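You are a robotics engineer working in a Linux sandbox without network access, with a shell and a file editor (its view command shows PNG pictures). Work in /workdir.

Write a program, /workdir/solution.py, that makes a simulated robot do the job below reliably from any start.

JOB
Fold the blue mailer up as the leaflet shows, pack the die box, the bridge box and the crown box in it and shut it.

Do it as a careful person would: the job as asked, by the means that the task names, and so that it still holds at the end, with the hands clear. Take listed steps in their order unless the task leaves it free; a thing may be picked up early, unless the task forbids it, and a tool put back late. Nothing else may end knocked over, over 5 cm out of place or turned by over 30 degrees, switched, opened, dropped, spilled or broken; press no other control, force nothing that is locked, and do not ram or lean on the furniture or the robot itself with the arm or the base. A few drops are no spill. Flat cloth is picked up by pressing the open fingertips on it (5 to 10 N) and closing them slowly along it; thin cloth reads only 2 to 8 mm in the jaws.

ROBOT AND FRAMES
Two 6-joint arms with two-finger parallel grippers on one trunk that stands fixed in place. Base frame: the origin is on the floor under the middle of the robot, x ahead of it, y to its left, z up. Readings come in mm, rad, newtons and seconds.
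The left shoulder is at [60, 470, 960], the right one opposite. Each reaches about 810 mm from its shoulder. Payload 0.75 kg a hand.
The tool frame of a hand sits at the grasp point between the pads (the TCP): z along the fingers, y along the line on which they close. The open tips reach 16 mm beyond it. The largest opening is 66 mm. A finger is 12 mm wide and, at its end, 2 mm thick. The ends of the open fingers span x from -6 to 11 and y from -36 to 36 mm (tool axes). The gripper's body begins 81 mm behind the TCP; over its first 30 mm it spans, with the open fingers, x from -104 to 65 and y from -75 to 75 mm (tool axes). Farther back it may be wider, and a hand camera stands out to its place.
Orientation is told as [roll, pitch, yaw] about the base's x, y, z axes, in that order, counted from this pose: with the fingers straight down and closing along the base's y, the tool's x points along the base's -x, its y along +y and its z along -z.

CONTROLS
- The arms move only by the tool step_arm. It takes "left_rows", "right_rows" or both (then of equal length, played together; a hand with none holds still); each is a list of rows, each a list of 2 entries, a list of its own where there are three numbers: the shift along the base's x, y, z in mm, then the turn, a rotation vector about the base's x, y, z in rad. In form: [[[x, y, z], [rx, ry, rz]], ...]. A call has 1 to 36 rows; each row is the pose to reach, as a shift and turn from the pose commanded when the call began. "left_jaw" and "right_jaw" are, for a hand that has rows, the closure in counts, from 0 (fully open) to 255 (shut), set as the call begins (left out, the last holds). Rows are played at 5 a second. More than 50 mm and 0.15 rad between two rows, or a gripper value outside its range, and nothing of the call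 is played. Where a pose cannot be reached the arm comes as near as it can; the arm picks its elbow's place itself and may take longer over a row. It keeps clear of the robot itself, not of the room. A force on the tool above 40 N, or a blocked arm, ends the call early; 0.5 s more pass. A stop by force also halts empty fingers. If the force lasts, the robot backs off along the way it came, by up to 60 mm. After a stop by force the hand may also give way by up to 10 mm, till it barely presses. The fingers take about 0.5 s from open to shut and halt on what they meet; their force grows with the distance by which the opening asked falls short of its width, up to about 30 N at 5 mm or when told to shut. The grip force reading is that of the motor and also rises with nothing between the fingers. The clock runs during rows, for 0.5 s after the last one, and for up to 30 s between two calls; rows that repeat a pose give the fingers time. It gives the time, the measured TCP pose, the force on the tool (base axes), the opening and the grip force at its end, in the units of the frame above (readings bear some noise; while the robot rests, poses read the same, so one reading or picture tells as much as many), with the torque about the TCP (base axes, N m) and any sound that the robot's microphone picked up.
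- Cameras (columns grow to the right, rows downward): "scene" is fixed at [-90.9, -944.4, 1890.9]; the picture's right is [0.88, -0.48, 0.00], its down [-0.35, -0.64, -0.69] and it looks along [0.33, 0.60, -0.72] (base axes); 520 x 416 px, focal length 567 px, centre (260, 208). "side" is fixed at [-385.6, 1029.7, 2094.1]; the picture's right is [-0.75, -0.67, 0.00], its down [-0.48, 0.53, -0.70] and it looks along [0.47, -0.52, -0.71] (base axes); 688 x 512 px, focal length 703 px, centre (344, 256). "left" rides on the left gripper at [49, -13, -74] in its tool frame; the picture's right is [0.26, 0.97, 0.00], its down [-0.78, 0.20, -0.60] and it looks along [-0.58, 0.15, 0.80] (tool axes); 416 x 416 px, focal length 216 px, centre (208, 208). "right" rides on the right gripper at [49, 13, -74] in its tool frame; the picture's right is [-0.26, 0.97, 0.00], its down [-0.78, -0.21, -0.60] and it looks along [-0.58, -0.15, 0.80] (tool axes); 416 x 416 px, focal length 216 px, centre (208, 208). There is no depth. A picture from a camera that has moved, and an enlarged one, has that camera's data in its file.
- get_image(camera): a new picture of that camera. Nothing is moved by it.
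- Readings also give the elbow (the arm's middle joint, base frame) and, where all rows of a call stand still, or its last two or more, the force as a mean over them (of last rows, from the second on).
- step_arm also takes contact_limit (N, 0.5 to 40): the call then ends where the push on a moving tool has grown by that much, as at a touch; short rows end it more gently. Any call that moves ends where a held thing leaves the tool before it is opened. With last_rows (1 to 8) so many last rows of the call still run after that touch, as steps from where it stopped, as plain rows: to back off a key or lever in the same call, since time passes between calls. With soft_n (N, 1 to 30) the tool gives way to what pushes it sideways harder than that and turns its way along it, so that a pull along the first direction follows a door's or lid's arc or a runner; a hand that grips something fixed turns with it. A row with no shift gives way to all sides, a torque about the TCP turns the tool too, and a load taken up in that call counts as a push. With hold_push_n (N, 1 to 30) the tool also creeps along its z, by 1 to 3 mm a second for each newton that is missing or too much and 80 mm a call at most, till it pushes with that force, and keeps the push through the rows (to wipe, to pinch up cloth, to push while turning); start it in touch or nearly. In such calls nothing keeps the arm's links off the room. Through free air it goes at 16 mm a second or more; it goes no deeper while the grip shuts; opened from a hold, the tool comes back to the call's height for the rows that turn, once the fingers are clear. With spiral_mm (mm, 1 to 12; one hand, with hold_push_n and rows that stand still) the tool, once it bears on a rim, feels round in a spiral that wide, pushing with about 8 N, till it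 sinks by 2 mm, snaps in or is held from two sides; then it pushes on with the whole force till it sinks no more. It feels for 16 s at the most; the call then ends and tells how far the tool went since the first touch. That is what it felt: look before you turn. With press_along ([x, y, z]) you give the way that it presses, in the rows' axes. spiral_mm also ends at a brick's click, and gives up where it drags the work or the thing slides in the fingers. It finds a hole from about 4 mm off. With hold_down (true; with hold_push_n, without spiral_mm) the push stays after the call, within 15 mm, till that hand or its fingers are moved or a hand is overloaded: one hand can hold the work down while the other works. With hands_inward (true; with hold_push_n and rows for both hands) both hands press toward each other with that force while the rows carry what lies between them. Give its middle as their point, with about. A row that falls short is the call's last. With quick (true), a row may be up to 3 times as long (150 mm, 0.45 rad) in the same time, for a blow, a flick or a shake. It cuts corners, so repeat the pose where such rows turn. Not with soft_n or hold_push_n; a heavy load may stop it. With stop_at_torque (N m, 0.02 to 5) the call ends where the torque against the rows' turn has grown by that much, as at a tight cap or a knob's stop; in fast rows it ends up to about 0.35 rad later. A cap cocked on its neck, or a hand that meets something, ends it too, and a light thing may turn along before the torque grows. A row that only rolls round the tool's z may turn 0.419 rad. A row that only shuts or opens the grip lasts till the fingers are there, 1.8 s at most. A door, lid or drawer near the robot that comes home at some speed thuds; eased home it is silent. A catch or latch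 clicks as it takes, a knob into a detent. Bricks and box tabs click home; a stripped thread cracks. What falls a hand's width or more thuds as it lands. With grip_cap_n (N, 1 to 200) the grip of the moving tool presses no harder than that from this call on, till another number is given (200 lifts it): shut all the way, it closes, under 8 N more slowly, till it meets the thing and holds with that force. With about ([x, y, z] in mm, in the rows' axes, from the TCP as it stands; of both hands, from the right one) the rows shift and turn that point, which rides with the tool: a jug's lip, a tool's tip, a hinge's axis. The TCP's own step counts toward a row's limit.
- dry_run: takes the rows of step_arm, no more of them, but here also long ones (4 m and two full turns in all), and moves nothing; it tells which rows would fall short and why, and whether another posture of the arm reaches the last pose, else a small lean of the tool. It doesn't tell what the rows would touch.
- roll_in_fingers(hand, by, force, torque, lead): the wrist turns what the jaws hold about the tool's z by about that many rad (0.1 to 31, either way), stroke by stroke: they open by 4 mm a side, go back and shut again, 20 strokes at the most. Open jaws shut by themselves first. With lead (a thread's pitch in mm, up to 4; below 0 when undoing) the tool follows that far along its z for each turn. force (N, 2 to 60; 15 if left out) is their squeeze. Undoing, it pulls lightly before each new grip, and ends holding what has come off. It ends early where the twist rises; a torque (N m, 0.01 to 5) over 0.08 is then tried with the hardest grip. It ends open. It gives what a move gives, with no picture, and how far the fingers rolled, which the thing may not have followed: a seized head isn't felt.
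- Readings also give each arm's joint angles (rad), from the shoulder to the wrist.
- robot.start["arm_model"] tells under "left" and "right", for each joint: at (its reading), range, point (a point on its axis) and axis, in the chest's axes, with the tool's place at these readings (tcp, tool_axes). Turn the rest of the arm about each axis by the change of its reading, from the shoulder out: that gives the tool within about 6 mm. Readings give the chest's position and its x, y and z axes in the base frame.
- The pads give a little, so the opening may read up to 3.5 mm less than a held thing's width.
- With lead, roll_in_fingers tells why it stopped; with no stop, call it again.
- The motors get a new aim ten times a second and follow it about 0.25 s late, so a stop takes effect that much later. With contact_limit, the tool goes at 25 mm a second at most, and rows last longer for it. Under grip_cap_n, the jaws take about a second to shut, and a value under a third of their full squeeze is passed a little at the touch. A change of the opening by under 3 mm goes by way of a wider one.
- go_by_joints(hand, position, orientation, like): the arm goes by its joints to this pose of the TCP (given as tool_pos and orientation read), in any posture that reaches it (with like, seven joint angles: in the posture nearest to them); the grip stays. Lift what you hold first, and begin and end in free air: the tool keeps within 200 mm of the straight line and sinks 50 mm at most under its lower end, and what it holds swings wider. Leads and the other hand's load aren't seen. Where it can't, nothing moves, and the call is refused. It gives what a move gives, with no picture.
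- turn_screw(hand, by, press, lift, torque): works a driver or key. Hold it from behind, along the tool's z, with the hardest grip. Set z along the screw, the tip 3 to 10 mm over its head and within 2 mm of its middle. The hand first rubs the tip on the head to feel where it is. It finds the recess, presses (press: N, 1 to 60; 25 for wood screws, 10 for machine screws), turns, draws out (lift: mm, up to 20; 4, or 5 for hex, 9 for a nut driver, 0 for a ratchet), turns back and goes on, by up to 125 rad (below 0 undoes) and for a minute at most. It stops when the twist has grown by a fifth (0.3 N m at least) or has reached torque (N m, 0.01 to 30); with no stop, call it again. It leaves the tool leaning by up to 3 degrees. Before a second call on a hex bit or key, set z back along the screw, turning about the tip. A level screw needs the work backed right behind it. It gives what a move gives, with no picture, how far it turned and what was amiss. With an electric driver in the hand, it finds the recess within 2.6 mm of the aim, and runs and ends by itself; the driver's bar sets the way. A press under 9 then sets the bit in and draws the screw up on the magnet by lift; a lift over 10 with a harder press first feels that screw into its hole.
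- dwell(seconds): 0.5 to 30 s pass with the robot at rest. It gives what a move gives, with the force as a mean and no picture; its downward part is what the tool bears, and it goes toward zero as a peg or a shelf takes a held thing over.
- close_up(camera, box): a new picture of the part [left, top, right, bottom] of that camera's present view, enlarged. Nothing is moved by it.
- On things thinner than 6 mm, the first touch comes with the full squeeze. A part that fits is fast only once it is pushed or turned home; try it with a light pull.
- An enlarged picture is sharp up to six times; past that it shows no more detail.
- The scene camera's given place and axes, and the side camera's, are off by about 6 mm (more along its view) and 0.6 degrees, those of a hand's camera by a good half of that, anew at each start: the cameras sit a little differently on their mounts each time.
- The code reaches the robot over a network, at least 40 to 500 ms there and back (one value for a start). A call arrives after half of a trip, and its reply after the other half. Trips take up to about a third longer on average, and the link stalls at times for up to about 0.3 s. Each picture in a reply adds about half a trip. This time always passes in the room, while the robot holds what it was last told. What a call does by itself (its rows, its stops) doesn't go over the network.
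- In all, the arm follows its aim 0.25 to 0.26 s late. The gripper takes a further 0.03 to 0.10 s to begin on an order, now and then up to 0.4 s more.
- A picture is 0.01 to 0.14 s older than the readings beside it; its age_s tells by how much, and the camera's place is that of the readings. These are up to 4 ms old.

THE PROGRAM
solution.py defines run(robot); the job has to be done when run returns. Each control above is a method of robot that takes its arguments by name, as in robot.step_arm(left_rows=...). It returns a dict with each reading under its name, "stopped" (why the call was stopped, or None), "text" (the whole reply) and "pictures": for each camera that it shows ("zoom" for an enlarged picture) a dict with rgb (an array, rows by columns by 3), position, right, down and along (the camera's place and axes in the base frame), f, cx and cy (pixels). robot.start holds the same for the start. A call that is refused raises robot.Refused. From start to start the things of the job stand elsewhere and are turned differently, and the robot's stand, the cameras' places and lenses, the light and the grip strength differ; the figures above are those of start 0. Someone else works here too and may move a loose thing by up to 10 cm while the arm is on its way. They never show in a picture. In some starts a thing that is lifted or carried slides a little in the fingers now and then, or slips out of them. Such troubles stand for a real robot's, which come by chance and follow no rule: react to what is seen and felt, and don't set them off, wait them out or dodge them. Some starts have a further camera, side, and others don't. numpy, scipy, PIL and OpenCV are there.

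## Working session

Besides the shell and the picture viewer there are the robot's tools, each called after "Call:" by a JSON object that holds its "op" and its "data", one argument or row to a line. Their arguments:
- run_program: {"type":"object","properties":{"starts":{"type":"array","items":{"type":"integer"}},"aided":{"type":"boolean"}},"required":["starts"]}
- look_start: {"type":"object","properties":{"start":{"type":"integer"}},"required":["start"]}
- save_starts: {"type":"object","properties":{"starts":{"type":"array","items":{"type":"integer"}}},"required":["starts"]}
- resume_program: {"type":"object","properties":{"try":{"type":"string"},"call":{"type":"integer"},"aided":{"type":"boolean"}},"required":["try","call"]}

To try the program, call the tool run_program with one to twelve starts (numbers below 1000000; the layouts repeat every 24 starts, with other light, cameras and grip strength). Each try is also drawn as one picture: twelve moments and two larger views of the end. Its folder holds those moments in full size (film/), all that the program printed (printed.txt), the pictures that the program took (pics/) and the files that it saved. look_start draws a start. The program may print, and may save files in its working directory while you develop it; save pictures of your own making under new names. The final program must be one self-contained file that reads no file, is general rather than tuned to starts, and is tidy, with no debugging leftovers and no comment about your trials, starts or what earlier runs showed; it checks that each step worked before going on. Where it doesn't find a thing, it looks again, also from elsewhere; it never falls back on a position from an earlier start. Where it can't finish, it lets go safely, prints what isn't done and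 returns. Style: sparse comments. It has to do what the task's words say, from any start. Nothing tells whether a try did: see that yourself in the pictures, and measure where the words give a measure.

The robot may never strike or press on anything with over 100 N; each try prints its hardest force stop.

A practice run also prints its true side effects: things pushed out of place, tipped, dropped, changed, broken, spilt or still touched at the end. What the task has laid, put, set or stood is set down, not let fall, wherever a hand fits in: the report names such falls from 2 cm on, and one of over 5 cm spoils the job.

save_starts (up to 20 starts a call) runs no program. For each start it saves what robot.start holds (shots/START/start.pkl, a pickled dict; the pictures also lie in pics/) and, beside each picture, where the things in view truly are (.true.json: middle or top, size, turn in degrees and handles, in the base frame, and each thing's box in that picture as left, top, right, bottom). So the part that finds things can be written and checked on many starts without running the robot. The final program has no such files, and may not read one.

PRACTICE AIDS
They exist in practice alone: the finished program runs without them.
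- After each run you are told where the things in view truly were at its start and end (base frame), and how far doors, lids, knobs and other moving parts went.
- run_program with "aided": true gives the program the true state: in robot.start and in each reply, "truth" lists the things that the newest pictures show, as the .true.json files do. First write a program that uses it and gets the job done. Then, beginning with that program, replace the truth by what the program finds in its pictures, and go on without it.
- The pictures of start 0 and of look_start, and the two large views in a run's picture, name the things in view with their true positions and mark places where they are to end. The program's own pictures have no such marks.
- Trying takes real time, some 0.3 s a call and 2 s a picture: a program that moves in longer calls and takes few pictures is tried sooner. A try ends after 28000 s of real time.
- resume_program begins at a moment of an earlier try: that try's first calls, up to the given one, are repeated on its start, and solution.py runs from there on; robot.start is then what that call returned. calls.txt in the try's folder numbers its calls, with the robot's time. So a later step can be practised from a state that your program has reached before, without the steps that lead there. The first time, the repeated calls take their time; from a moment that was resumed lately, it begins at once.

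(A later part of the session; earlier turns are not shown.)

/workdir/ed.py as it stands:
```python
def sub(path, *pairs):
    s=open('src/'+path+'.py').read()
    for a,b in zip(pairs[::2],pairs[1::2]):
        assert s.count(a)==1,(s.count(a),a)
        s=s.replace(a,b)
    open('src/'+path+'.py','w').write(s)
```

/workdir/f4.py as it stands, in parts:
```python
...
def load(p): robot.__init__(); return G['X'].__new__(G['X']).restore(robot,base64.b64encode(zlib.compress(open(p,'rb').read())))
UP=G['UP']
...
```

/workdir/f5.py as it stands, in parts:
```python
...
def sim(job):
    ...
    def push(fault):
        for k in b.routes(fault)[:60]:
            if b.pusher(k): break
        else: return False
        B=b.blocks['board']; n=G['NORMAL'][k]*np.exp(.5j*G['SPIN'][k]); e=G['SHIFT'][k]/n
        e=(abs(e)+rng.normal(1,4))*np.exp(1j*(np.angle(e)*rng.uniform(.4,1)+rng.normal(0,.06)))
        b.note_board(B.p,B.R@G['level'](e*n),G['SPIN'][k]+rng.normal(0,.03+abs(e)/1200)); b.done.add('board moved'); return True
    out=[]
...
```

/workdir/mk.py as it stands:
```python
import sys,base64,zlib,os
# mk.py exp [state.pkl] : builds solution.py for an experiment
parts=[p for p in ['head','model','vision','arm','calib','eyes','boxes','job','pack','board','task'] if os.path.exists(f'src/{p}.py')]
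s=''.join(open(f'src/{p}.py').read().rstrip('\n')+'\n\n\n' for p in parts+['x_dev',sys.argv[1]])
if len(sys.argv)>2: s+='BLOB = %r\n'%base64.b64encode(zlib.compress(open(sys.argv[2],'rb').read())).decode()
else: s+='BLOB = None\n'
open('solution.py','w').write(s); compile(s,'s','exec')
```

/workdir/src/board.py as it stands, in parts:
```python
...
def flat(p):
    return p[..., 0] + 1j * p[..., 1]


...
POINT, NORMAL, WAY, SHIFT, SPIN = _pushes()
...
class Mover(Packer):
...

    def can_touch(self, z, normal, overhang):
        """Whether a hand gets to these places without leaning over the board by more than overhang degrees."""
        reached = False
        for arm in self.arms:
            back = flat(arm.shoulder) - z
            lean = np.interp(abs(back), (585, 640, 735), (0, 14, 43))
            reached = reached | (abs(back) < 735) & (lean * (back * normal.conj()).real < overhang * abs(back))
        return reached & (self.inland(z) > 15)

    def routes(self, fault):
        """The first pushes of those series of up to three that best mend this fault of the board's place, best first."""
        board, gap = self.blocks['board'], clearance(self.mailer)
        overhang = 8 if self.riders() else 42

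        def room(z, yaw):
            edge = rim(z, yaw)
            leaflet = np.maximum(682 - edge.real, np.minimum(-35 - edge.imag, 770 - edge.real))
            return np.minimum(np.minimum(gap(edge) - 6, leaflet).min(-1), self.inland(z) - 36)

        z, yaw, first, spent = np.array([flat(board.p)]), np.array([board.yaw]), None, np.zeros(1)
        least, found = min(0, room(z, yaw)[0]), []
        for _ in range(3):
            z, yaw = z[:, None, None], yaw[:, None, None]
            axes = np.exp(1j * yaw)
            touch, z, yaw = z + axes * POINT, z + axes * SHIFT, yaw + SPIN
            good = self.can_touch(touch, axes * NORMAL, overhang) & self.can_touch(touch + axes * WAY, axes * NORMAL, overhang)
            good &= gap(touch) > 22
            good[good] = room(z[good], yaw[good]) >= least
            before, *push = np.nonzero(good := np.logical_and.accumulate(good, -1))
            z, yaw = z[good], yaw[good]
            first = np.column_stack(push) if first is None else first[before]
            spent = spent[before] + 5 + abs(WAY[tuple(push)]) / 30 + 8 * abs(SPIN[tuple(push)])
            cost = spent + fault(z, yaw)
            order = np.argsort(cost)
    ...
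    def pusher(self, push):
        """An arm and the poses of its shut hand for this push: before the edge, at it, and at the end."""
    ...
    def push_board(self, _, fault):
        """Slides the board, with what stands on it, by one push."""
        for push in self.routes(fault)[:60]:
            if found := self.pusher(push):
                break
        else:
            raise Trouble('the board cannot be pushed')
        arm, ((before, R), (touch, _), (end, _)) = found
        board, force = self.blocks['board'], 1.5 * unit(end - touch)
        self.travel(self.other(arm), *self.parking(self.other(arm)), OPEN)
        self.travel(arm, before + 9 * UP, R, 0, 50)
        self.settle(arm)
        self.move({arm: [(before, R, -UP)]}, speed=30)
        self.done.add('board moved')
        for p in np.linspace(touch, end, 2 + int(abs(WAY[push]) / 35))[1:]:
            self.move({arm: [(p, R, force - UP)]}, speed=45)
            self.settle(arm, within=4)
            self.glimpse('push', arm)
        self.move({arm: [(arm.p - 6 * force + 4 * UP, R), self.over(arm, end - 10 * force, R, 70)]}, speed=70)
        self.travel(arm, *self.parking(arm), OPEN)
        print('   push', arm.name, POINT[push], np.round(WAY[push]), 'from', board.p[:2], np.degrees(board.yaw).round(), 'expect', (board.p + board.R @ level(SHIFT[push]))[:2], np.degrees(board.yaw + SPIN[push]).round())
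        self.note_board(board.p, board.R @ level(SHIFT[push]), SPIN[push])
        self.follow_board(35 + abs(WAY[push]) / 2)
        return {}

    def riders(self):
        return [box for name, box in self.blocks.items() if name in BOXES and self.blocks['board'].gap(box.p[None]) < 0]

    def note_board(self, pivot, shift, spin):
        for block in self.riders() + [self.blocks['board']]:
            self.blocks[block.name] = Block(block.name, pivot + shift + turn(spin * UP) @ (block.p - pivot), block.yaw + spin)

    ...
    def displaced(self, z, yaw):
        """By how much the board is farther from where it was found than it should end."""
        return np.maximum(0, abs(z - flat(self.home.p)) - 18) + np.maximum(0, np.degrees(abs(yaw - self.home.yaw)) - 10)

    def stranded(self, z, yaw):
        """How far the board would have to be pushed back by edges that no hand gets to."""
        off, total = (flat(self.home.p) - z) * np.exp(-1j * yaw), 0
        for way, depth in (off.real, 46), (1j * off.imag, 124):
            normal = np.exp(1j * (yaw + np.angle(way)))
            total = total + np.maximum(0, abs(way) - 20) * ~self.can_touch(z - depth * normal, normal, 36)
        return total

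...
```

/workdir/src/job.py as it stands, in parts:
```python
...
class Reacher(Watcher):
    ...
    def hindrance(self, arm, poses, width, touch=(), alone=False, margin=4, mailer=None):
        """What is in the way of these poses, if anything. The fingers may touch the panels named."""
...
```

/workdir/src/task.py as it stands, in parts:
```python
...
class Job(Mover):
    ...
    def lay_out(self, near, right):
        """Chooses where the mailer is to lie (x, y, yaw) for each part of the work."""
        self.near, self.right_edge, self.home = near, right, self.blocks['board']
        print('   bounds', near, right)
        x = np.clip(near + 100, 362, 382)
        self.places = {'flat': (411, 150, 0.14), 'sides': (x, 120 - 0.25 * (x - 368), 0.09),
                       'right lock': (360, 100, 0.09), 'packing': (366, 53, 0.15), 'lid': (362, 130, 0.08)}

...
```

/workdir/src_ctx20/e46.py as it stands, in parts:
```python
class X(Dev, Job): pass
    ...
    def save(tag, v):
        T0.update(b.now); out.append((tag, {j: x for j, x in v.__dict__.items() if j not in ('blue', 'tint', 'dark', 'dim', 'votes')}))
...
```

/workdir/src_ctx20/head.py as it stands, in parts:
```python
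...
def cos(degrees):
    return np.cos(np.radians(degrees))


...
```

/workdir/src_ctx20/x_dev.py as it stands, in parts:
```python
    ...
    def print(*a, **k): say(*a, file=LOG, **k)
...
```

```bash
cd /workdir && cat src/task.py && cat final.py
```

```text
# ---------------------------------------------------------------- the job
BRACES = (0, -20), (0, -60), (0, -110), (0, -195), (-40, -210)
NUDGES = np.array([(0, 0, 0), (7, 0, 0), (-9, 0, 0), (0, -12, 0), (0, 12, 0), (0, 0, 0.07), (0, 0, -0.07)])


class Job(Mover):
    def __init__(self, robot):
        super().__init__(robot)
        self.tries, self.cramped, self.station = collections.Counter(), False, None

    def survey(self):
        """Finds the boxes, their board and the table's bounds."""
        centre, seen = np.array([480, -110, TABLE]), []
        for views in self.sights(centre):
            seen += views
            for name in set(BOXES) - set(self.blocks):
                self.notice(name, views, centre, 330)
            if len(self.blocks) == len(BOXES) and len(seen) > len(self.trusted):
                break
        else:
            raise Trouble('the boxes were not all found')
        middle = np.mean([block.p for block in self.blocks.values()], 0)
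        self.notice('board', seen, middle, 40) or self.find('board', middle, 60)
        self.lay_out(*table_edges(seen, self.mailer)[::2])

    def lay_out(self, near, right):
        """Chooses where the mailer is to lie (x, y, yaw) for each part of the work."""
        self.near, self.right_edge, self.home = near, right, self.blocks['board']
        print('   bounds', near, right)
        x = np.clip(near + 100, 362, 382)
        self.places = {'flat': (411, 150, 0.14), 'sides': (x, 120 - 0.25 * (x - 368), 0.09),
                       'right lock': (360, 100, 0.09), 'packing': (366, 53, 0.15), 'lid': (362, 130, 0.08)}

    @property
    def place(self):
        return self.places[self.station] + NUDGES[self.tries[self.station] % len(NUDGES)]

    def astray(self, shift, twist):
        x, y, yaw = self.place
        return np.linalg.norm(self.mailer.p[:2] - [x, y]) > shift or abs(self.mailer.yaw - yaw) > np.radians(twist)

    def achieved(self, part, seen):
        if seen:
            self.done.add(part)
        return part in self.done

    def lies_low(self, name, step):
        """Whether a panel is still too flat for a finger to get under its edge."""
        return self.mailer[name] < (16 if self.tries[step] < 3 else 11)

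    def locked(self, s):
        return self.clicks >= 2 or self.mailer['outer', s] > 80

    def fastened(self, part, s):
        """Whether a side has been pressed home: its tabs have clicked, or it has stood three presses."""
        if part not in self.done and self.locked(s) and self.presses >= (1 if self.clicks >= 2 else 3):
            self.done.add(part)
            self.fast.update(zip(side_parts(s), (89.5, 85, 95, 89.5, 89.5)))
            self.clicks = self.presses = 0
        return part in self.done

    def clearing(self):
        """Each stage gives its next step, as a name, an action and its arguments, or nothing once it is done."""
        (x, y, yaw), board = self.places['sides'], self.blocks['board']
        gap = clearance(Mailer(*self.places['flat']), Mailer(x - 6, y - 8, yaw))

        def awkward(z, yaw):
            return np.maximum(0, 14 - gap(rim(z, yaw)).min(-1)) + self.remote(z, yaw, 585) / 2

        def fault(z, yaw):
            overhang = np.maximum(0, -self.inland(rim(z, yaw))).mean(-1)
            return 3 * awkward(z, yaw) + 0.1 * self.displaced(z, yaw) + 0.5 * self.stranded(z, yaw) + overhang

        name = 'push the board aside'
        if not self.achieved(name, awkward(*board.spot) < 6 or self.tries[name] == 6):
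            return name, self.push_board, self.left, fault

    def tidying(self):
        if 'board moved' in self.done and self.displaced(*self.blocks['board'].spot) > 14:
            return 'push the board back', self.push_board, self.left, lambda z, yaw: 2 * self.displaced(z, yaw)

    def creasing(self):
        m, arm, self.station = self.mailer, self.left, 'flat'
        if m['back'] > 15:
            return
        flat = max(abs(m['front_ear', s]) for s in (1, -1)) < 20
        if self.lies_low(HANDLE, 'raise the left back ear'):
            return 'raise the left back ear', self.flip, arm, HANDLE, [(84, 137.3)]
        if m[HANDLE] < 79:
            return 'fold the left back ear', self.sweep, arm, HANDLE, 84, 137.3, BRACES, 176
        if m['front_ear', -1] > -45 and self.astray(20, 7):
            return 'bring the blank into place', self.shift, arm, *self.place
        if m['inner', 1] < 29 and m['front'] < 11:
            return 'raise the left inner wall', self.flip, arm, ('inner', 1), [(0, 223.2)]
        if self.lies_low('front', 'raise the front wall'):
            return 'raise the front wall', self.flip, arm, 'front', [(-121.5, v) for v in (25, -25, -50)]
        if m['front'] < 61 and flat:
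            return 'fold the front wall', self.sweep, arm, 'front', -121.5, -60, [(40, -120), (40, -140), (30, -175)], 149, 2.2
        if m['front_ear', 1] < 66:
            return 'fold the left front ear', self.twist_ear, arm, 1, 160, [(10, -195)]
        if m['front_ear', -1] > -45:
            return 'prop the front wall on its right ear', self.twist_ear, arm, -1, -135, [(40, -200)]
        self.station = 'sides'
        if self.astray(10, 4):
            return 'move the blank between the hands', self.shift, arm, *self.place
        return 'fold the back wall', self.raise_back, arm

    def closing(self, arm, s):
        side = arm.name
        if not self.locked(s):
            return f'lock the {side} side', self.lock, arm, s
        return f'press the {side} side home', self.seat, arm, s

    def left_side(self):
        m, arm, self.station = self.mailer, self.left, 'sides'
        if self.fastened('left side', 1):
            return
        if not self.locked(1):
            if not self.holder and self.astray(18, 7):
                return 'move the blank between the hands', self.shift, arm, *self.place
            if self.holder is not self.right:
                return 'take the back wall into the right hand', self.take_back, self.right
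            if m['outer', 1] < 33:
                return 'fold the left outer wall', self.hook, arm, 1
            if m['back'] < 80:
                return 'stand the back wall up', self.lean_back, self.right, 87
            if m['top', 1] < 30:
                return 'fold the left wall top', self.crimp, arm, 1
        return self.closing(arm, 1)

    def held_by(self, arm):
        """The step that gets the front wall into this hand, or frees both hands."""
        if self.holder and self.holder is not arm:
            return 'let go of the mailer', self.release, self.holder, *self.place
        if arm and not self.holder:
            if self.astray(22, 9):
                return f'bring the mailer into place for the {self.station}', self.shift, self.left, *self.place
            return f'steady the mailer from the {arm.name}', self.steady, arm, *self.place

    def right_side(self):
        m, arm = self.mailer, self.right
        if self.fastened('right side', -1):
            return self.fast.update(front=84, back=84)
        if 'right side folded' in self.done:
            self.station = 'right lock'
        if step := self.held_by(self.left):
            return step
        if not self.locked(-1):
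            for ear in ('back_ear', 'front_ear'):
                if m[ear, -1] < 75:
                    return f"fold the right {ear.replace('_', ' ')}", self.push_round, arm, (ear, -1)
            if m['top', -1] < 24 or m['outer', -1] + m['top', -1] < 56:
                return 'fold the right side', self.overturn, arm, -1
            self.done.add('right side folded')
            self.station = 'right lock'
            if self.astray(9, 5) and self.tries['draw the mailer to the right hand'] < 2:
                return 'draw the mailer to the right hand', self.bring, self.left, *self.place
        return self.closing(arm, -1)

    def packing(self):
        self.station = 'packing'
        for name in BOXES:
            if not self.achieved(name, name in self.blocks and self.inside(self.blocks[name].p)):
                if step := self.held_by(None):
                    return step
                if self.hard_to_take(name) and self.tries['bring the boxes within reach'] < 3:
                    return ('bring the boxes within reach', self.push_board, self.left,
                            lambda z, yaw: 3 * self.remote(z, yaw, 570) + 0.2 * self.displaced(z, yaw))
                if self.astray(18, 8):
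                    return 'bring the mailer to the boxes', self.shift, self.left, *self.place
                return f'pack the {name}', self.pack, self.right, name

    def shutting(self):
        m, self.station = self.mailer, 'lid'
        for name in BOXES:
            self.blocks.pop(name, None)
        if self.achieved('lid', 'lid pressed' in self.done and m['lid'] + m['back'] > 174):
            return
        if m['lid'] > 78:
            return 'press the lid home', self.press_lid, self.left
        if m['lid'] > 22:
            return self.held_by(None) or ('open the lid again', self.reopen, self.left)
        if m['tuck'] < 30:
            return self.held_by(self.left) or ('fold the tuck flap', self.fold_tuck, self.right)
        for arm in self.right, self.left:
            if m['wing', arm.side] < 82:
                return self.held_by(self.other(arm)) or (f'fold the {arm.name} wing', self.push_round, arm, ('wing', arm.side))
        if step := self.held_by(None):
            return step
        if self.astray(25, 10) and self.tries['bring the mailer back into place'] < 2:
            return 'bring the mailer back into place', self.shift, self.left, *self.place
        return 'shut the lid', self.shut, self.left

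    def next_step(self):
        for stage in self.clearing, self.creasing, self.left_side, self.right_side, self.packing, self.shutting, self.tidying:
            if step := stage():
                if self.cramped:
                    return f'make room to {step[0]}', self.bring if self.holder else self.shift, self.holder or self.left, *self.place
                return step

    def advance(self, name, action, arm, *arguments):
        """Does a step and looks at what came of it."""
        self.tries[name] += 1
        slides = action in (self.shift, self.bring)
        if self.tries[name] > (14 if slides or action in (self.release, self.push_board) else 8):
            raise Trouble(f'could not {name}')
        print(name)
        self.touched, self.cramped = [], False
        before, holder = self.mailer.copy(), self.holder
        hold = holder and (*holder.aim, holder.force)
        try:
            moved, shift = action(arm, *arguments), 6
            spread = 0.1 if self.guesses and action != self.shut else 0.22
        except Trouble as trouble:
            print(f'could not {name}: {trouble}')
            self.cramped = isinstance(trouble, NoWay) and not slides and self.mailer[HANDLE] > 50
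            self.tries[self.station] += isinstance(trouble, NoWay) and (slides or not self.astray(7, 3))
            for hand in self.arms:
                with contextlib.suppress(Trouble):
                    if hand is not self.holder or hand.width < 0.7:
                        self.get_clear(hand)
                    elif hand is holder and isinstance(trouble, Stopped):
                        self.move({hand: [hold]}, speed=40)
            bent = [crease for crease in NAMES if abs(self.mailer[crease] - before[crease]) > 8]
            self.guesses = [{}, {crease: before[crease] for crease in bent}] if bent else []
            moved, shift, spread = {crease: self.mailer[crease] for crease in {*self.touched, *bent}}, 12, 0.4
        if moved is not None:
            self.look(self.other(self.holder) if self.holder else arm, moved, shift, spread)

    def prepare(self):
        self.find_blank()
        self.calibrate()
        self.park(*self.arms)
        self.calibrate_fixed()
        self.survey()
        self.look(self.left)

    def work(self):
        while step := self.next_step():
            self.advance(*step)
        self.done.add('board')

    def finish(self):
        """Lets go, takes the hands away and tells what is left undone."""
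        for arm in self.arms:
            with contextlib.suppress(Trouble):
                self.get_clear(arm)
            with contextlib.suppress(Trouble):
                self.travel(arm, *self.parking(arm), OPEN)
        parts = {'left side': 'locking the left side', 'right side': 'locking the right side',
                 **{name: f'packing the {name}' for name in BOXES}, 'lid': 'shutting the lid'}
        if 'board moved' in self.done:
            parts['board'] = 'putting the board back'
        left = [words for part, words in parts.items() if part not in self.done]
        print('not done: ' + ', '.join(left) if left else 'the mailer is folded, packed and shut')


def run(robot):
    job = Job(robot)
    try:
        job.prepare()
        job.work()
    except Trouble as trouble:
        print(f'giving up: {trouble}')
    finally:
        job.finish()
# builds the final, self-contained solution.py
import re, sys, ast
parts = ['head', 'model', 'vision', 'arm', 'calib', 'eyes', 'boxes', 'job', 'pack', 'board', 'task']
s = '\n\n\n'.join(open(f'src/{p}.py').read().strip('\n') for p in parts) + '\n'
debug = re.compile(r"\s*(self\.(glimpse|peek|probe|probe_all|why|chosen|saw|spotted)\(|(if .*: )?print\(' )")
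s = '\n'.join(l for l in s.split('\n') if not debug.match(l))
tree = ast.parse(s); open(sys.argv[1] if len(sys.argv) > 1 else 'solution.py', 'w').write(s)
names = [n.id for n in ast.walk(tree) if isinstance(n, ast.Name) and isinstance(n.ctx, ast.Load)] + [n.attr for n in ast.walk(tree) if isinstance(n, ast.Attribute) and isinstance(n.ctx, ast.Load)]
for n in ast.walk(tree):
    if isinstance(n, (ast.FunctionDef, ast.ClassDef)) and n.name not in names and n.name not in ('run', '__init__', '__getitem__', '__setitem__'): print('unused', n.name)
    if isinstance(n, ast.FunctionDef):
        load = {k.id for k in ast.walk(n) if isinstance(k, ast.Name) and isinstance(k.ctx, ast.Load)}
        for k in {k.id for k in ast.walk(n) if isinstance(k, ast.Name) and isinstance(k.ctx, ast.Store)} | {a.arg for a in n.args.args}:
            if k not in load and k not in ('_', 'self'): print('unused in', n.name, k)
for n in tree.body:
    if isinstance(n, ast.Assign):
        for k in ast.walk(n):
            if isinstance(k, ast.Name) and isinstance(k.ctx, ast.Store) and k.id not in names: print('unused global', k.id)
defined = {n.name for n in ast.walk(tree) if isinstance(n, ast.FunctionDef)} | {n.attr for n in ast.walk(tree) if isinstance(n, ast.Attribute) and isinstance(n.ctx, ast.Store)}
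print('undefined self.*', {n.attr for n in ast.walk(tree) if isinstance(n, ast.Attribute) and getattr(n.value, 'id', '') == 'self'} - defined)
print(len(s.split('\n')), 'lines, longest', max(map(len, s.split('\n'))))
```

```bash
cd /workdir && cat f4.py | head -40; grep -n "def hindrance" -A32 src/job.py; grep -n "def room" -A22 src/arm.py
```

```text
import sys, itertools, collections
src_=open('mock.py').read().replace("G['run'](robot)\n","").replace("G['run'](robot)","")
exec(src_)
import base64,zlib
def load(p): robot.__init__(); return G['X'].__new__(G['X']).restore(robot,base64.b64encode(zlib.compress(open(p,'rb').read())))
UP=G['UP']
if __name__=='__main__': exec(sys.stdin.read())
43:    def hindrance(self, arm, poses, width, touch=(), alone=False, margin=4, mailer=None):
44-        """What is in the way of these poses, if anything. The fingers may touch the panels named."""
45-        if arm.room(poses) < 0:
46-            return 'the joints'
47-        other = self.other(arm)
48-        others = hand_points(*other.aim, other.width)
49-        mailer = mailer or self.mailer
50-        card, raised = mailer.cloud(), mailer.cloud(touch)
51-        raised = raised[raised[:, 2] > TABLE + 5]
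52-        things = np.vstack([card[:0]] + [block.top for name, block in self.blocks.items() if name not in touch])
53-        for p, R, *_ in poses:
54-            body = p + BODY @ R.T
55-            if body[:, 2].min() < TABLE + 8:
56-                return 'the table'
57-            if on_platform(p, R):
58-                return 'the platform'
59-            if not alone and min(body_gap(others, p, R), finger_gap(others, p, R, width)) < 22:
60-                return 'the other hand'
61-            if body_gap(card, p, R) < margin + 2 or finger_gap(raised, p, R, width) < margin:
62-                return 'the card'
63-            if min(body_gap(things, p, R), finger_gap(things, p, R, width)) < margin:
64-                return 'another thing'
65-            if arm.load is not None and cdist(p + arm.load @ R.T, np.vstack([card, things])).min() < margin + 3:
66-                return 'the load'
67-
68-    def over(self, arm, p, R, height):
69-        p = np.r_[p[:2], max(p[2], TABLE + height)]
70-        while arm.joints(p, R)[2] < arm.LOW[2] + 0.05:
71-            p = p + 5 * unit((arm.shoulder - p) * [1, 1, 0])
72-        for _ in range(8):
73-            R = arm.pose(np.clip(arm.joints(p, R), arm.LOW + 0.03, arm.HIGH - 0.03))[1]
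74-        return p, R
75-
119:    def room(self, poses):
120-        """How far, in rad, these poses in a row stay from the joints' limits."""
121-        q = np.unwrap([self.joints(*pose[:2]) for pose in poses], axis=0)
122-        return min((q - self.LOW).min(), (self.HIGH - q).min())
123-
124-    def torque(self, q, force):
125-        here = self.pose(q)[0]
126-        return np.array([(self.pose(q + 1e-3 * e)[0] - here) @ force for e in np.eye(6)])
127-
128-    def command(self, q, force):
129-        """Takes q as the next goal; gives the pose to ask for, allowing for sag, friction and a force to exert."""
130-        elbow, wrist, R = self.chain(q)
131-        out = np.array([np.cos(q[0]), np.sin(q[0]), 0])
132-        upper, fore, hand = (elbow - self.shoulder) @ out, (wrist - elbow) @ out, R[:, 2] @ out
133-        sag = np.array([0, 0.0564 * upper + 0.0386 * fore + 2.84 * hand, 0.0273 * fore + 2 * hand, 0, 0, 0])
134-        sag[3:5] = 5 * np.hypot(*R[:2, 2]) * np.array([0, np.cos(q[3])])
135-        friction = np.array([5.4, 0.5 + 0.53 * abs(sag[1]), 6.9, 2.5, 2.2, 5.0])
136-        spring = self.torque(q, force) / self.STIFFNESS if force.any() else 0
137-        self.way = np.clip(self.way + (q - self.goal) / 0.0015, -1, 1)
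138-        self.trim *= np.exp(-np.abs(q - self.goal) / 0.15)
139-        self.goal, self.force = q, force
140-        return self.tool(np.clip(q + (self.way * friction - sag) / 1000 + spring + self.trim, *self.limits))
141-
```

```bash
cd /workdir && cat > /tmp/d.py <<'EOF'
L_=pickle.load(open('layouts.pkl','rb')); l=L_[19]
b=load('runs/105_start0/state_cal.pkl')
b.blocks={k:G['Block'](k,(*c,740 if k=='board' else 745),np.radians(y)) for k,(c,y) in l['blocks'].items()}
b.lay_out(*l['bounds'][::2])
for n in G['BOXES']: del b.blocks[n]
m=b.mailer=G['Mailer'](*b.places['lid'])
for q in (1,-1):
    for n,a in zip(G['side_parts'](q),(89.5,85,95,89.5,89.5)): m[n]=a
    m['wing',q]=92
m['front']=m['back']=84; m['lid']=98; m['tuck']=80
b.blocks['board']=G['Block']('board',(584,-128,740),np.radians(91))
print(b.home.spot)
rs=b.routes(lambda z,yaw:2*b.displaced(z,yaw))
print(len(rs))
board=b.blocks['board']
for i,k in enumerate(rs[:120]):
    if i%6: continue
    point, normal, way = (board.R @ G['level'](z[k]) for z in (G['POINT'], G['NORMAL'], G['WAY']))
    print(i,k,(board.p+point).round(),normal.round(2),way.round(), bool(b.pusher(k)))
k=rs[0]
point, normal, way = (board.R @ G['level'](z[k]) for z in (G['POINT'], G['NORMAL'], G['WAY']))
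for dip in range(60,25,-5):
  for arm in b.arms:
    for aside in (0,20,-20):
      out=[]
      for roll in (0,45,-45,90,-90):
        R = G['pointing'](G['bearing'](board.p + point + way / 2 - arm.shoulder) + aside, dip, roll)
        p = board.p + point + G['sole'](R) + 0.5 * UP
        r=arm.room([(p, R), (p + way, R)])
        if r<0: continue
        while G['finger_gap'](board.top, p, R, 0) < 0.5: p = p - normal
        poses = [(p - 9 * normal, R), (p, R), (p + way, R)]
        out.append((roll,round(r,2),b.hindrance(arm, poses[:2], 0, ['board'], alone=True, margin=2),b.hindrance(arm, poses[2:], 0, list(b.blocks), alone=True)))
      if out: print(dip,arm.name,aside,out)
EOF
python f4.py < /tmp/d.py
```

```text
   bounds 234.0 -170.0
(array(443.4-44.2j), array(-2.1))
142
0 (np.int64(53), np.int64(11)) [ 704. -150.  740.] [-1. -0.  0.] [-120.   -2.    0.] False
6 (np.int64(52), np.int64(4)) [ 704. -150.  740.] [-1. -0.  0.] [-49.  10.   0.] False
12 (np.int64(52), np.int64(9)) [ 704. -150.  740.] [-1. -0.  0.] [-98.  19.   0.] False
18 (np.int64(48), np.int64(11)) [ 704. -126.  740.] [-1. -0.  0.] [-118.   23.    0.] False
24 (np.int64(48), np.int64(8)) [ 704. -126.  740.] [-1. -0.  0.] [-88.  17.   0.] False
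30 (np.int64(49), np.int64(6)) [ 704. -126.  740.] [-1. -0.  0.] [-70.  -1.   0.] False
36 (np.int64(47), np.int64(6)) [ 704. -126.  740.] [-1. -0.  0.] [-64.  27.   0.] False
42 (np.int64(52), np.int64(3)) [ 704. -150.  740.] [-1. -0.  0.] [-39.   8.   0.] False
48 (np.int64(52), np.int64(2)) [ 704. -150.  740.] [-1. -0.  0.] [-29.   6.   0.] False
54 (np.int64(47), np.int64(2)) [ 704. -126.  740.] [-1. -0.  0.] [-28.  12.   0.] False
60 (np.int64(48), np.int64(1)) [ 704. -126.  740.] [-1. -0.  0.] [-20.   4.   0.] False
66 (np.int64(49), np.int64(0)) [ 704. -126.  740.] [-1. -0.  0.] [-10.  -0.   0.] False
72 (np.int64(41), np.int64(0)) [683. -84. 740.] [ 0. -1.  0.] [  2. -10.   0.] False
78 (np.int64(22), np.int64(0)) [503. -87. 740.] [ 0. -1.  0.] [ -2. -10.   0.] True
84 (np.int64(68), np.int64(0)) [ 464. -106.  740.] [1. 0. 0.] [10.  0.  0.] True
90 (np.int64(70), np.int64(1)) [ 464. -106.  740.] [1. 0. 0.] [18.  8.  0.] True
96 (np.int64(68), np.int64(1)) [ 464. -106.  740.] [1. 0. 0.] [20.  0.  0.] True
102 (np.int64(62), np.int64(1)) [ 464. -130.  740.] [1. 0. 0.] [18. -8.  0.] True
108 (np.int64(68), np.int64(2)) [ 464. -106.  740.] [1. 0. 0.] [30.  1.  0.] True
114 (np.int64(63), np.int64(2)) [ 464. -130.  740.] [1. 0. 0.] [29. -6.  0.] True
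45 right -20 [(45, np.float64(0.0), 'the joints', None)]
40 right -20 [(0, np.float64(0.03), 'the joints', None), (45, np.float64(0.01), 'the joints', None), (-45, np.float64(0.02), 'the joints', None), (-90, np.float64(0.02), 'the joints', 'the table')]
35 right 20 [(0, np.float64(0.01), 'the joints', 'the table'), (45, np.float64(0.01), 'the joints', 'the table'), (90, np.float64(0.0), 'the joints', 'the table')]
35 right -20 [(0, np.float64(0.04), 'the joints', 'the table'), (-45, np.float64(0.03), 'the joints', 'the table'), (-90, np.float64(0.03), 'the joints', 'the table')]
30 right 20 [(0, np.float64(0.01), 'the joints', 'the table'), (45, np.float64(0.01), 'the joints', 'the table'), (-90, np.float64(0.01), 'the joints', 'the table')]
30 right -20 [(0, np.float64(0.04), 'the joints', 'the table'), (-45, np.float64(0.03), 'the joints', 'the table'), (90, np.float64(0.03), 'the joints', 'the table'), (-90, np.float64(0.02), 'the joints', 'the table')]
```

```bash
cd /workdir && python - <<'EOF'
from ed import sub
sub('board', """            lean = np.interp(abs(back), (585, 640, 735), (0, 14, 43))
            reached = reached | (abs(back) < 735) & (lean * (back * normal.conj()).real < overhang * abs(back))
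""", """            lean, pull = np.interp(abs(back), (585, 640, 735), (0, 14, 43)), np.cos(np.angle(back * normal.conj()))
            reached = reached | (abs(back) < 735 - 32 * np.maximum(0, pull)) & (lean * pull < overhang)
""")
EOF
python mk.py e49 && time python f5.py "[(s,k) for s in (0,3,6,7,15,19,21) for k in range(4)]"
```

```text
0 5:(539,-114,129) gap13 0:(539,-114,129) 12 9 3 1:(477,-44,118) off 19 4
0 3:(547,-115,127) gap19 0:(547,-115,127) 14 9 3 1:(479,-45,109) off 20 -5
0 4:(557,-118,137) gap12 0:(557,-118,137) 12 9 3 2:(468,-41,123) off 17 9
0 2:(542,-121,118) gap13 0:(542,-121,118) 12 9 3 1:(459,-45,130) off 5 16
3 3:(566,-111,115) gap14 0:(566,-111,115) 13 11 3 3:(542,-66,78) off 13 6
3 3:(561,-109,124) gap22 0:(561,-109,124) 14 11 5 3:(525,-44,88) off 20 16
3 4:(572,-105,120) gap18 2:(514,-27,117) 53 NO 56 2:(525,-55,82) off 11 10
3 5:(574,-108,117) gap14 2:(523,-77,131) 13 9 3 4:(523,-72,82) off 17 10
6 5:(592,-155,62) gap14 0:(592,-155,62) 17 9 8 1:(606,-124,48) off 24 14
6 6:(638,-63,46) gap-26 3:(647,-51,46) NO NO NO 5:(619,-84,47) off 16 13
6 X 4:(659,-184,41) gap64 X 1:(659,-184,41) 12 NO 8 6:(624,-110,38) off 13 4
6 6:(621,-89,63) gap-2 3:(627,-70,61) NO NO NO 6:(617,-116,45) off 8 11
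7 1:(511,-156,107) gap21 0:(511,-156,107) 12 8 3 2:(499,-93,93) off 17 12
7 1:(510,-146,111) gap15 0:(510,-146,111) 12 8 3 2:(527,-74,91) off 16 10
7 1:(509,-153,104) gap15 0:(509,-153,104) 12 8 3 2:(502,-87,86) off 12 5
7 1:(519,-150,106) gap18 0:(519,-150,106) 12 8 3 1:(516,-92,86) off 14 5
15 1:(359,-175,92) gap20 0:(359,-175,92) 12 8 3 5:(343,-127,96) off 23 17
15 1:(361,-171,91) gap16 0:(361,-171,91) 12 8 3 7:(341,-129,77) off 22 -2
15 1:(363,-168,83) gap8 0:(363,-168,83) 12 8 3 0:(363,-168,83) off 31 4
15 1:(352,-179,75) gap16 0:(352,-179,75) 12 8 3 2:(377,-142,65) off 18 -14
19 4:(564,-129,113) gap34 0:(564,-129,113) 14 9 3 5:(465,-52,68) off 20 11
19 3:(556,-140,82) gap10 0:(556,-140,82) 12 8 3 6:(458,-52,73) off 20 16
19 3:(561,-126,100) gap10 0:(561,-126,100) 12 9 5 5:(453,-45,73) off 17 16
19 3:(549,-135,110) gap30 0:(549,-135,110) 14 8 3 5:(441,-37,65) off 7 8
21 6:(555,-96,138) gap14 0:(555,-96,138) 14 14 9 3:(510,-8,173) off 14 -9
21 2:(587,-117,154) gap22 0:(587,-117,154) 12 14 9 5:(527,-39,173) off 17 -9
21 3:(578,-116,154) gap14 0:(578,-116,154) 14 11 9 4:(521,-23,171) off 7 -11
21 4:(558,-91,131) gap18 0:(558,-91,131) 14 14 9 3:(520,-45,173) off 20 -9
real	0m32.041s
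user	0m59.263s
sys	0m3.352s
```

```bash
cd /workdir && sed -e "s/b.done.add('board moved'); return True/b.done.add('board moved'); z,y=b.blocks['board'].spot; out.append(f'\\\\n  {G[\"POINT\"][k]:.0f} {G[\"WAY\"][k]:.0f} rank {list(RS).index(k)} -> ({z.real:.0f},{z.imag:.0f},{np.degrees(y)%180:.0f}) f={fault(z,y):.0f}'); return True/" -e "s/for k in b.routes(fault)\[:60\]:/for k in (RS:=b.routes(fault)[:60]):/" f5.py > f6.py && python f6.py "[(6,0),(6,1),(6,2),(6,3),(3,2)]"; python - <<'EOF'
import pickle
L=pickle.load(open('/workdir/layouts.pkl','rb')); print(L[6]); print(L[3])
EOF
for r in runs/118_start30 runs/118_start54; do grep -h "   push" $r/log.txt; echo; done
```

```text
6 
  42+100j -20+4j rank 0 -> (590,-109,43) f=241 
  -24-120j -6+8j rank 6 -> (582,-103,39) f=256 
  42+60j -60+0j rank 0 -> (555,-134,59) f=98 
  0+120j 6-29j rank 0 -> (586,-151,62) f=23 
  24+120j -2-10j rank 0 -> (592,-155,62) f=6 5:(592,-155,62) gap14 0:(592,-155,62) 17 9 8 
  -42+40j 49+10j rank 0 -> (606,-124,48) f=19 1:(606,-124,48) off 24 14
6 
  24+120j 0-60j rank 0 -> (651,-154,29) f=340 
  0+120j -4-9j rank 1 -> (654,-163,29) f=338 
  24-120j 19+88j rank 0 -> (602,-96,40) f=375 
  -42-60j 29-6j rank 5 -> (620,-84,48) f=439 
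  -42-40j 20-4j rank 4 -> (631,-72,53) f=495 
  -42+100j 20+4j rank 7 -> (638,-63,46) f=567 6:(638,-63,46) gap-26 
  42+100j -20+4j rank 6 -> (630,-70,50) f=850 
  -42-100j 20-4j rank 6 -> (644,-53,50) f=1044 
  -42+100j 10+2j rank 5 -> (647,-51,46) f=1140 3:(647,-51,46) NO NO NO 
  42+80j -29+6j rank 10 -> (636,-64,52) f=64 
  -42+100j 20+4j rank 0 -> (639,-60,44) f=59 
  -24-120j -17+78j rank 2 -> (597,-8,36) f=154 
  42+20j -20-4j rank 0 -> (578,-23,42) f=136 
  24+120j -15-68j rank 0 -> (619,-84,47) f=6 5:(619,-84,47) off 16 13
6 
  24+120j -12-59j rank 0 -> (646,-152,26) f=321 
  -24+120j -12-16j rank 1 -> (650,-166,28) f=317 
  -24+120j -18-24j rank 0 -> (659,-184,41) f=246 X 4:(659,-184,41) gap64 X 1:(659,-184,41) 12 NO 8 
  42+20j -39+8j rank 0 -> (632,-207,45) f=188 
  -42-20j 39+8j rank 0 -> (659,-171,50) f=142 
  42+20j -20+4j rank 0 -> (648,-183,54) f=164 
  42-20j -29+6j rank 0 -> (630,-203,50) f=189 
  -42+20j 49+10j rank 0 -> (654,-167,41) f=119 
  -0-120j 15+68j rank 0 -> (624,-110,38) f=0 6:(624,-110,38) off 13 4
6 
  24-120j 18+24j rank 0 -> (597,-84,42) f=404 
  -42-60j 10-2j rank 0 -> (603,-80,43) f=437 
  -42-100j 10-2j rank 0 -> (605,-78,47) f=404 
  -42+20j 39-8j rank 0 -> (641,-50,50) f=629 
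  42+60j -80+0j rank 0 -> (617,-100,69) f=94 
  -42+80j 20+4j rank 1 -> (621,-89,63) f=194 6:(621,-89,63) gap-2 
  -42+80j 29+6j rank 2 -> (628,-71,59) f=658 
  -42+100j 20+4j rank 2 -> (635,-57,56) f=845 
  42+60j -20+4j rank 3 -> (627,-70,61) f=636 3:(627,-70,61) NO NO NO 
  -42+100j 20+4j rank 7 -> (632,-60,55) f=95 
  42+60j -40+0j rank 2 -> (617,-91,72) f=60 
  42+20j -70+0j rank 16 -> (598,-160,87) f=151 
  -42+60j 70+0j rank 0 -> (611,-108,66) f=44 
  42-20j -49-10j rank 0 -> (601,-154,57) f=79 
  -42+40j 49+10j rank 0 -> (617,-116,45) f=3 6:(617,-116,45) off 8 11
3 
  42+60j -70+0j rank 0 -> (536,-1,87) f=384 
  -42-60j 60+0j rank 0 -> (541,-41,97) f=259 
  -42-60j 70+0j rank 0 -> (552,-83,121) f=67 
  -42-20j 20+4j rank 0 -> (572,-105,120) f=12 4:(572,-105,120) gap18 
  42+20j -59-12j rank 0 -> (535,-47,121) f=67 
  42+20j -29-6j rank 2 -> (514,-27,117) f=63 2:(514,-27,117) 53 NO 56 
  -42+60j 80+0j rank 0 -> (528,-83,92) f=54 
  42-60j -39-8j rank 0 -> (525,-55,82) f=0 2:(525,-55,82) off 11 10
{'mailer': (414.0, 211.0, 23.0), 'blocks': {'die box': ([568.0, -33.0], 41.0), 'bridge box': ([616.0, -103.0], 34.0), 'crown box': ([661.0, -169.0], 28.0), 'board': ([613.7421347638596, -99.69817556865478], 34.0)}, 'bounds': (np.float64(286.0), np.float64(750.0), np.float64(-274.0))}
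{'mailer': (399.0, 325.0, 24.0), 'blocks': {'die box': ([606.0, -81.0], -102.0), 'bridge box': ([525.0, -55.0], -108.0), 'crown box': ([449.0, -31.0], -114.0), 'board': ([528.8113841622193, -56.21381661217174], -108.0)}, 'bounds': (np.float64(290.0), np.float64(734.0), np.float64(-166.0))}
   push right (-24+120j) (-12-27j) from [ 610.4 -101.3] 33.0 expect [ 623.1 -122.5] 39.0
   push right (-0-120j) (12+16j) from [ 627.6 -126.7] 37.0 expect [ 621.4 -111.3] 40.0
   push left (42.5+100j) (-80+0j) from [ 617.6 -108.7] 38.0 expect [ 594.  -138.7] 62.0
   push right (42.5+100j) (-40+0j) from [ 592.9 -143.3] 56.0 expect [ 587.4 -163.1] 67.0
   push right (-42.5+60j) (90+0j) from [ 583.6 -163.3] 65.0 expect [ 620.7 -111.9] 41.0

   push left (24+120j) (-12-16j) from [ 614.6 -107.9] 34.0 expect [ 618.8 -125.7] 37.0
   push right (24-120j) (6+29j) from [ 626.6 -132.1] 35.0 expect [ 609.6 -110.4] 39.0
   push left (42.5+100j) (-30+0j) from [ 611.9 -107.1] 37.0 expect [ 603.3 -120.2] 46.0
   push left (42.5+100j) (-50+0j) from [ 599.5 -124.5] 46.0 expect [ 588.2 -147. ] 60.0
   push right (-42.5+60j) (49+10j) from [ 586.4 -146.8] 57.0 expect [ 602.9 -117.8] 43.0
```

```bash
cd /workdir && cat > /tmp/d.py <<'EOF'
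# how well does can_touch predict pusher?
import time
L_=pickle.load(open('layouts.pkl','rb')); rng=np.random.default_rng(0)
rows=[]
t=time.time()
for s in (6,3,19,21,0):
  l=L_[s]
  for bare in (0,1):
    for rep in range(5):
        b=load('runs/105_start0/state_cal.pkl')
        b.mailer=G['Mailer'](400,600,0)
        b.blocks={k:G['Block'](k,(*c,740 if k=='board' else 745),np.radians(y)) for k,(c,y) in l['blocks'].items() if not bare or k=='board'}
        B=b.blocks['board']
        b.note_board(B.p,np.r_[np.array([580,-110])+rng.normal(0,30,2)-B.p[:2],0],rng.normal(0,.4))
        B=b.blocks['board']
        for i in rng.choice(len(G['POINT']),14,replace=False):
            k=(i,2)
            point, normal, way = (B.R @ G['level'](z[k]) for z in (G['POINT'], G['NORMAL'], G['WAY']))
            for arm in b.arms:
                back=G['flat'](arm.shoulder-B.p-point); 
                if not 590<abs(back)<760: continue
                arms=b.arms; b.arms=(arm,); ok=bool(b.pusher(k)); b.arms=arms
                rows.append((bare,abs(back),np.cos(np.angle(back*G['flat'](normal).conj())),ok,max(abs(back),abs(back-G['flat'](way)))))
rows=np.array(rows); np.save('/tmp/rows.npy',rows); print(len(rows),time.time()-t)
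for bare in (0,1):
    print('bare',bare)
    for c0,c1 in ((-1,-.5),(-.5,0),(0,.3),(.3,.6),(.6,.85),(.85,1.01)):
        o=[]
        for d in range(590,760,20):
            r=rows[(rows[:,0]==bare)&(rows[:,2]>=c0)&(rows[:,2]<c1)&(rows[:,4]>=d)&(rows[:,4]<d+20)]
            o.append(f'{int(r[:,3].sum())}/{len(r)}'.rjust(6))
        print(f'{c0:5}',*o)
print('     ',*[str(d).rjust(6) for d in range(590,760,20)])
EOF
python f4.py < /tmp/d.py
```

```text
782 9.764421224594116
bare 0
   -1    0/0  10/10  14/14  15/15  20/20  15/15    0/9   0/13   0/15
 -0.5    7/7    6/6    5/5    8/8    6/6    8/8    1/8    0/8   0/13
    0    3/3    6/6    4/4    2/2    2/2  10/10    0/9    0/3    0/1
  0.3    0/0    1/1    6/6    4/4    8/9    2/7    0/8    0/7    0/1
  0.6    2/2    3/3    5/6    2/3    4/7    6/9    0/2    0/2    0/2
 0.85    1/1   8/12    3/5   8/16   4/16   5/19   0/15   0/17    0/3
bare 1
   -1    0/0    6/6  11/11  19/19  26/26  24/24   3/13    0/8   0/14
 -0.5    3/3    6/6    7/7    4/4    5/5    7/7    2/4   0/13    0/7
    0    4/4    5/5    7/7    1/1    2/2    3/3    1/7    0/7    0/3
  0.3    4/4    2/2    5/5    4/4    9/9    5/5    1/2    0/2    0/3
  0.6    0/0    4/4    7/7    9/9    7/7  12/17    0/8    0/6    0/2
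 0.85    1/1    6/6  10/10  10/10    3/3    6/8   0/17    0/3    0/0
         590    610    630    650    670    690    710    730    750
```

```bash
cd /workdir && python - <<'EOF'
from ed import sub
sub('board', '''    def can_touch(self, z, normal, overhang):
        """Whether a hand gets to these places without leaning over the board by more than overhang degrees."""
        reached = False
        for arm in self.arms:
            back = flat(arm.shoulder) - z
            lean, pull = np.interp(abs(back), (585, 640, 735), (0, 14, 43)), np.cos(np.angle(back * normal.conj()))
            reached = reached | (abs(back) < 735 - 32 * np.maximum(0, pull)) & (lean * pull < overhang)
''', '''    def can_touch(self, z, normal, reach, overhang=45):
        """Whether a hand gets to these places without leaning over the board by more than overhang degrees."""
        reached = False
        for arm in self.arms:
            back = flat(arm.shoulder) - z
            lean = np.interp(abs(back), (585, 640, 710), (0, 14, 36))
            reached = reached | (abs(back) < reach) & (lean * (back * normal.conj()).real < overhang * abs(back))
''', '''        overhang = 8 if self.riders() else 42
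''', '''        surely = 692, 10 if self.riders() else 45
''', '''        for _ in range(3):
            z, yaw = z[:, None, None], yaw[:, None, None]
''', '''        for limits in (712, 45), surely, surely:
            z, yaw = z[:, None, None], yaw[:, None, None]
''', '''self.can_touch(touch, axes * NORMAL, overhang) & self.can_touch(touch + axes * WAY, axes * NORMAL, overhang)''',
'''self.can_touch(touch, axes * NORMAL, *limits) & self.can_touch(touch + axes * WAY, axes * NORMAL, *limits)''',
'''self.routes(fault)[:60]''', '''self.routes(fault)[:150]''',
'''~self.can_touch(z - depth * normal, normal, 36)''', '''~self.can_touch(z - depth * normal, normal, 692)''')
EOF
sed -i 's/\[:60\]/[:150]/' f5.py f6.py
python mk.py e49 && time python f5.py "[(s,k) for s in (0,3,6,7,15,19,21) for k in range(6 if s in (3,6,19) else 3)]"
```

```text
0 5:(539,-114,129) gap13 0:(539,-114,129) 12 9 3 1:(477,-44,118) off 19 4
0 3:(551,-118,133) gap16 0:(551,-118,133) 12 9 3 1:(461,-43,112) off 4 -2
0 5:(547,-130,123) gap30 0:(547,-130,123) 14 8 3 2:(463,-48,127) off 10 13
3 3:(566,-111,115) gap14 0:(566,-111,115) 13 11 3 3:(530,-56,82) off 3 10
3 4:(577,-107,121) gap23 1:(591,-126,131) 14 14 3 4:(541,-48,82) off 17 10
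3 4:(572,-105,120) gap18 3:(519,-28,120) 57 NO 52 3:(542,-57,93) off 13 21
3 5:(574,-108,117) gap14 1:(588,-133,125) 14 14 3 4:(528,-75,90) off 20 18
3 4:(582,-117,113) gap19 0:(582,-117,113) 14 9 3 4:(548,-53,78) off 21 6
3 4:(578,-110,114) gap12 0:(578,-110,114) 14 14 3 3:(527,-55,86) off 4 14
6 3:(619,-204,76) gap71 0:(619,-204,76) 12 11 9 3:(615,-112,41) off 18 7
6 6:(648,-143,50) gap26 3:(546,-112,177) 12 9 5 1:(602,-101,13) off 14 -21
6 X 6:(650,-140,55) gap28 X 1:(650,-140,55) 34 33 56 4:(630,-108,35) off 14 1
6 X 2:(657,-167,51) gap52 X 1:(657,-167,51) 13 29 9 3:(604,-122,49) off 14 15
6 4:(601,-166,62) gap26 0:(601,-166,62) 12 9 8 2:(628,-119,43) off 22 9
6 6:(676,-164,26) gap59 X 2:(683,-159,22) NO NO 9 X 1:(683,-159,22) off 87 -12
7 1:(511,-156,107) gap21 0:(511,-156,107) 12 8 3 2:(499,-93,93) off 17 12
7 1:(510,-146,111) gap15 0:(510,-146,111) 12 8 3 2:(527,-74,91) off 16 10
7 1:(509,-153,104) gap15 0:(509,-153,104) 12 8 3 2:(502,-87,86) off 12 5
15 1:(359,-175,92) gap20 0:(359,-175,92) 12 8 3 5:(343,-127,96) off 23 17
15 1:(361,-171,91) gap16 0:(361,-171,91) 12 8 3 7:(341,-129,77) off 22 -2
15 1:(363,-168,83) gap8 0:(363,-168,83) 12 8 3 0:(363,-168,83) off 31 4
19 4:(564,-129,113) gap34 0:(564,-129,113) 14 9 3 4:(437,-50,66) off 9 9
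19 6:(525,-100,133) gap4 0:(525,-100,133) 12 9 3 4:(445,-53,62) off 10 5
19 5:(543,-129,113) gap25 0:(543,-129,113) 14 8 3 5:(441,-48,61) off 20 4
19 4:(548,-113,115) gap20 0:(548,-113,115) 14 9 3 4:(443,-55,56) off 15 -1
19 3:(539,-100,121) gap13 0:(539,-100,121) 12 9 3 3:(435,-59,66) off 23 9
19 6:(524,-122,124) gap26 0:(524,-122,124) 14 8 3 4:(452,-41,75) off 10 18
21 4:(565,-101,142) gap17 0:(565,-101,142) 14 11 9 3:(516,5,171) off 16 -11
21 4:(549,-84,125) gap10 0:(549,-84,125) 12 14 9 3:(539,-34,170) off 12 -12
21 3:(569,-101,148) gap11 0:(569,-101,148) 14 11 9 3:(527,-18,174) off 2 -8
real	1m4.243s
user	2m2.775s
sys	0m3.820s
```

```bash
cd /workdir && python f6.py "[(6,1),(6,2),(6,3),(6,5),(3,2)]"
```

```text
6 
  -24+120j -33-73j rank 80 -> (660,-151,48) f=258 
  -24-120j 4+20j rank 32 -> (648,-135,47) f=259 
  -24-120j -6+8j rank 61 -> (639,-128,44) f=290 
  -24+120j -12-16j rank 62 -> (648,-142,49) f=228 
  -24-120j 2+10j rank 60 -> (642,-135,49) f=221 
  -24+120j -6-8j rank 97 -> (648,-143,50) f=211 6:(648,-143,50) gap26 
  -24-120j -23+108j rank 14 -> (584,-69,27) f=590 
  -24-120j -33+73j rank 7 -> (549,-3,0) f=259 
  0+120j 0-110j rank 0 -> (546,-112,177) f=16 3:(546,-112,177) 12 9 5 
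  -42-60j 80+0j rank 0 -> (602,-101,13) f=23 1:(602,-101,13) off 14 -21
6 
  42+100j -20+4j rank 0 -> (613,-102,36) f=397 
  -24+120j -33-73j rank 87 -> (648,-154,47) f=210 
  -24-120j 4+20j rank 91 -> (634,-140,54) f=130 
  -24+120j -12-16j rank 125 -> (644,-149,57) f=124 
  -42+100j 10+2j rank 115 -> (650,-140,55) f=181 X 6:(650,-140,55) gap28 X 1:(650,-140,55) 34 33 56 
  42+40j -49+10j rank 4 -> (628,-171,68) f=160 
  42-20j -49+10j rank 15 -> (606,-212,63) f=233 
  -42+40j 90+0j rank 0 -> (647,-151,41) f=84 
  -24-120j 10+49j rank 0 -> (630,-108,35) f=0 4:(630,-108,35) off 14 1
6 
  -24+120j -33-73j rank 93 -> (657,-167,51) f=181 X 2:(657,-167,51) gap52 X 1:(657,-167,51) 13 29 9 
  42+20j -49+10j rank 4 -> (624,-199,57) f=168 
  -42+20j 49+10j rank 0 -> (649,-163,52) f=106 
  -24-120j -12+59j rank 0 -> (604,-122,49) f=11 3:(604,-122,49) off 14 15
6 
  0+120j -33-73j rank 88 -> (651,-169,40) f=252 
  -24+120j -6-8j rank 117 -> (657,-178,41) f=251 
  -42+100j 10+2j rank 107 -> (670,-168,37) f=355 
  -42+100j 10+2j rank 2 -> (671,-167,34) f=384 
  -42+100j 10+2j rank 0 -> (675,-164,32) f=414 
  -42+100j 10+2j rank 0 -> (676,-164,26) f=437 6:(676,-164,26) gap59 
  -42+100j 10+2j rank 0 -> (683,-159,22) f=992 X 2:(683,-159,22) NO NO 9 X 1:(683,-159,22) off 87 -12
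3 
  42+60j -70+0j rank 0 -> (536,-1,87) f=384 
  -42-60j 60+0j rank 0 -> (541,-41,97) f=259 
  -42-60j 70+0j rank 0 -> (552,-83,121) f=67 
  -42-20j 20+4j rank 0 -> (572,-105,120) f=12 4:(572,-105,120) gap18 
  42+20j -59-12j rank 0 -> (535,-47,121) f=67 
  42+60j -20+0j rank 2 -> (524,-37,121) f=65 
  42+20j -10+0j rank 0 -> (519,-28,120) f=71 3:(519,-28,120) 57 NO 52 
  -42+40j 80+0j rank 0 -> (547,-91,105) f=99 
  42-60j -80+0j rank 0 -> (545,-29,93) f=30 
  -42+20j 30+0j rank 1 -> (542,-57,93) f=22 3:(542,-57,93) off 13 21
```

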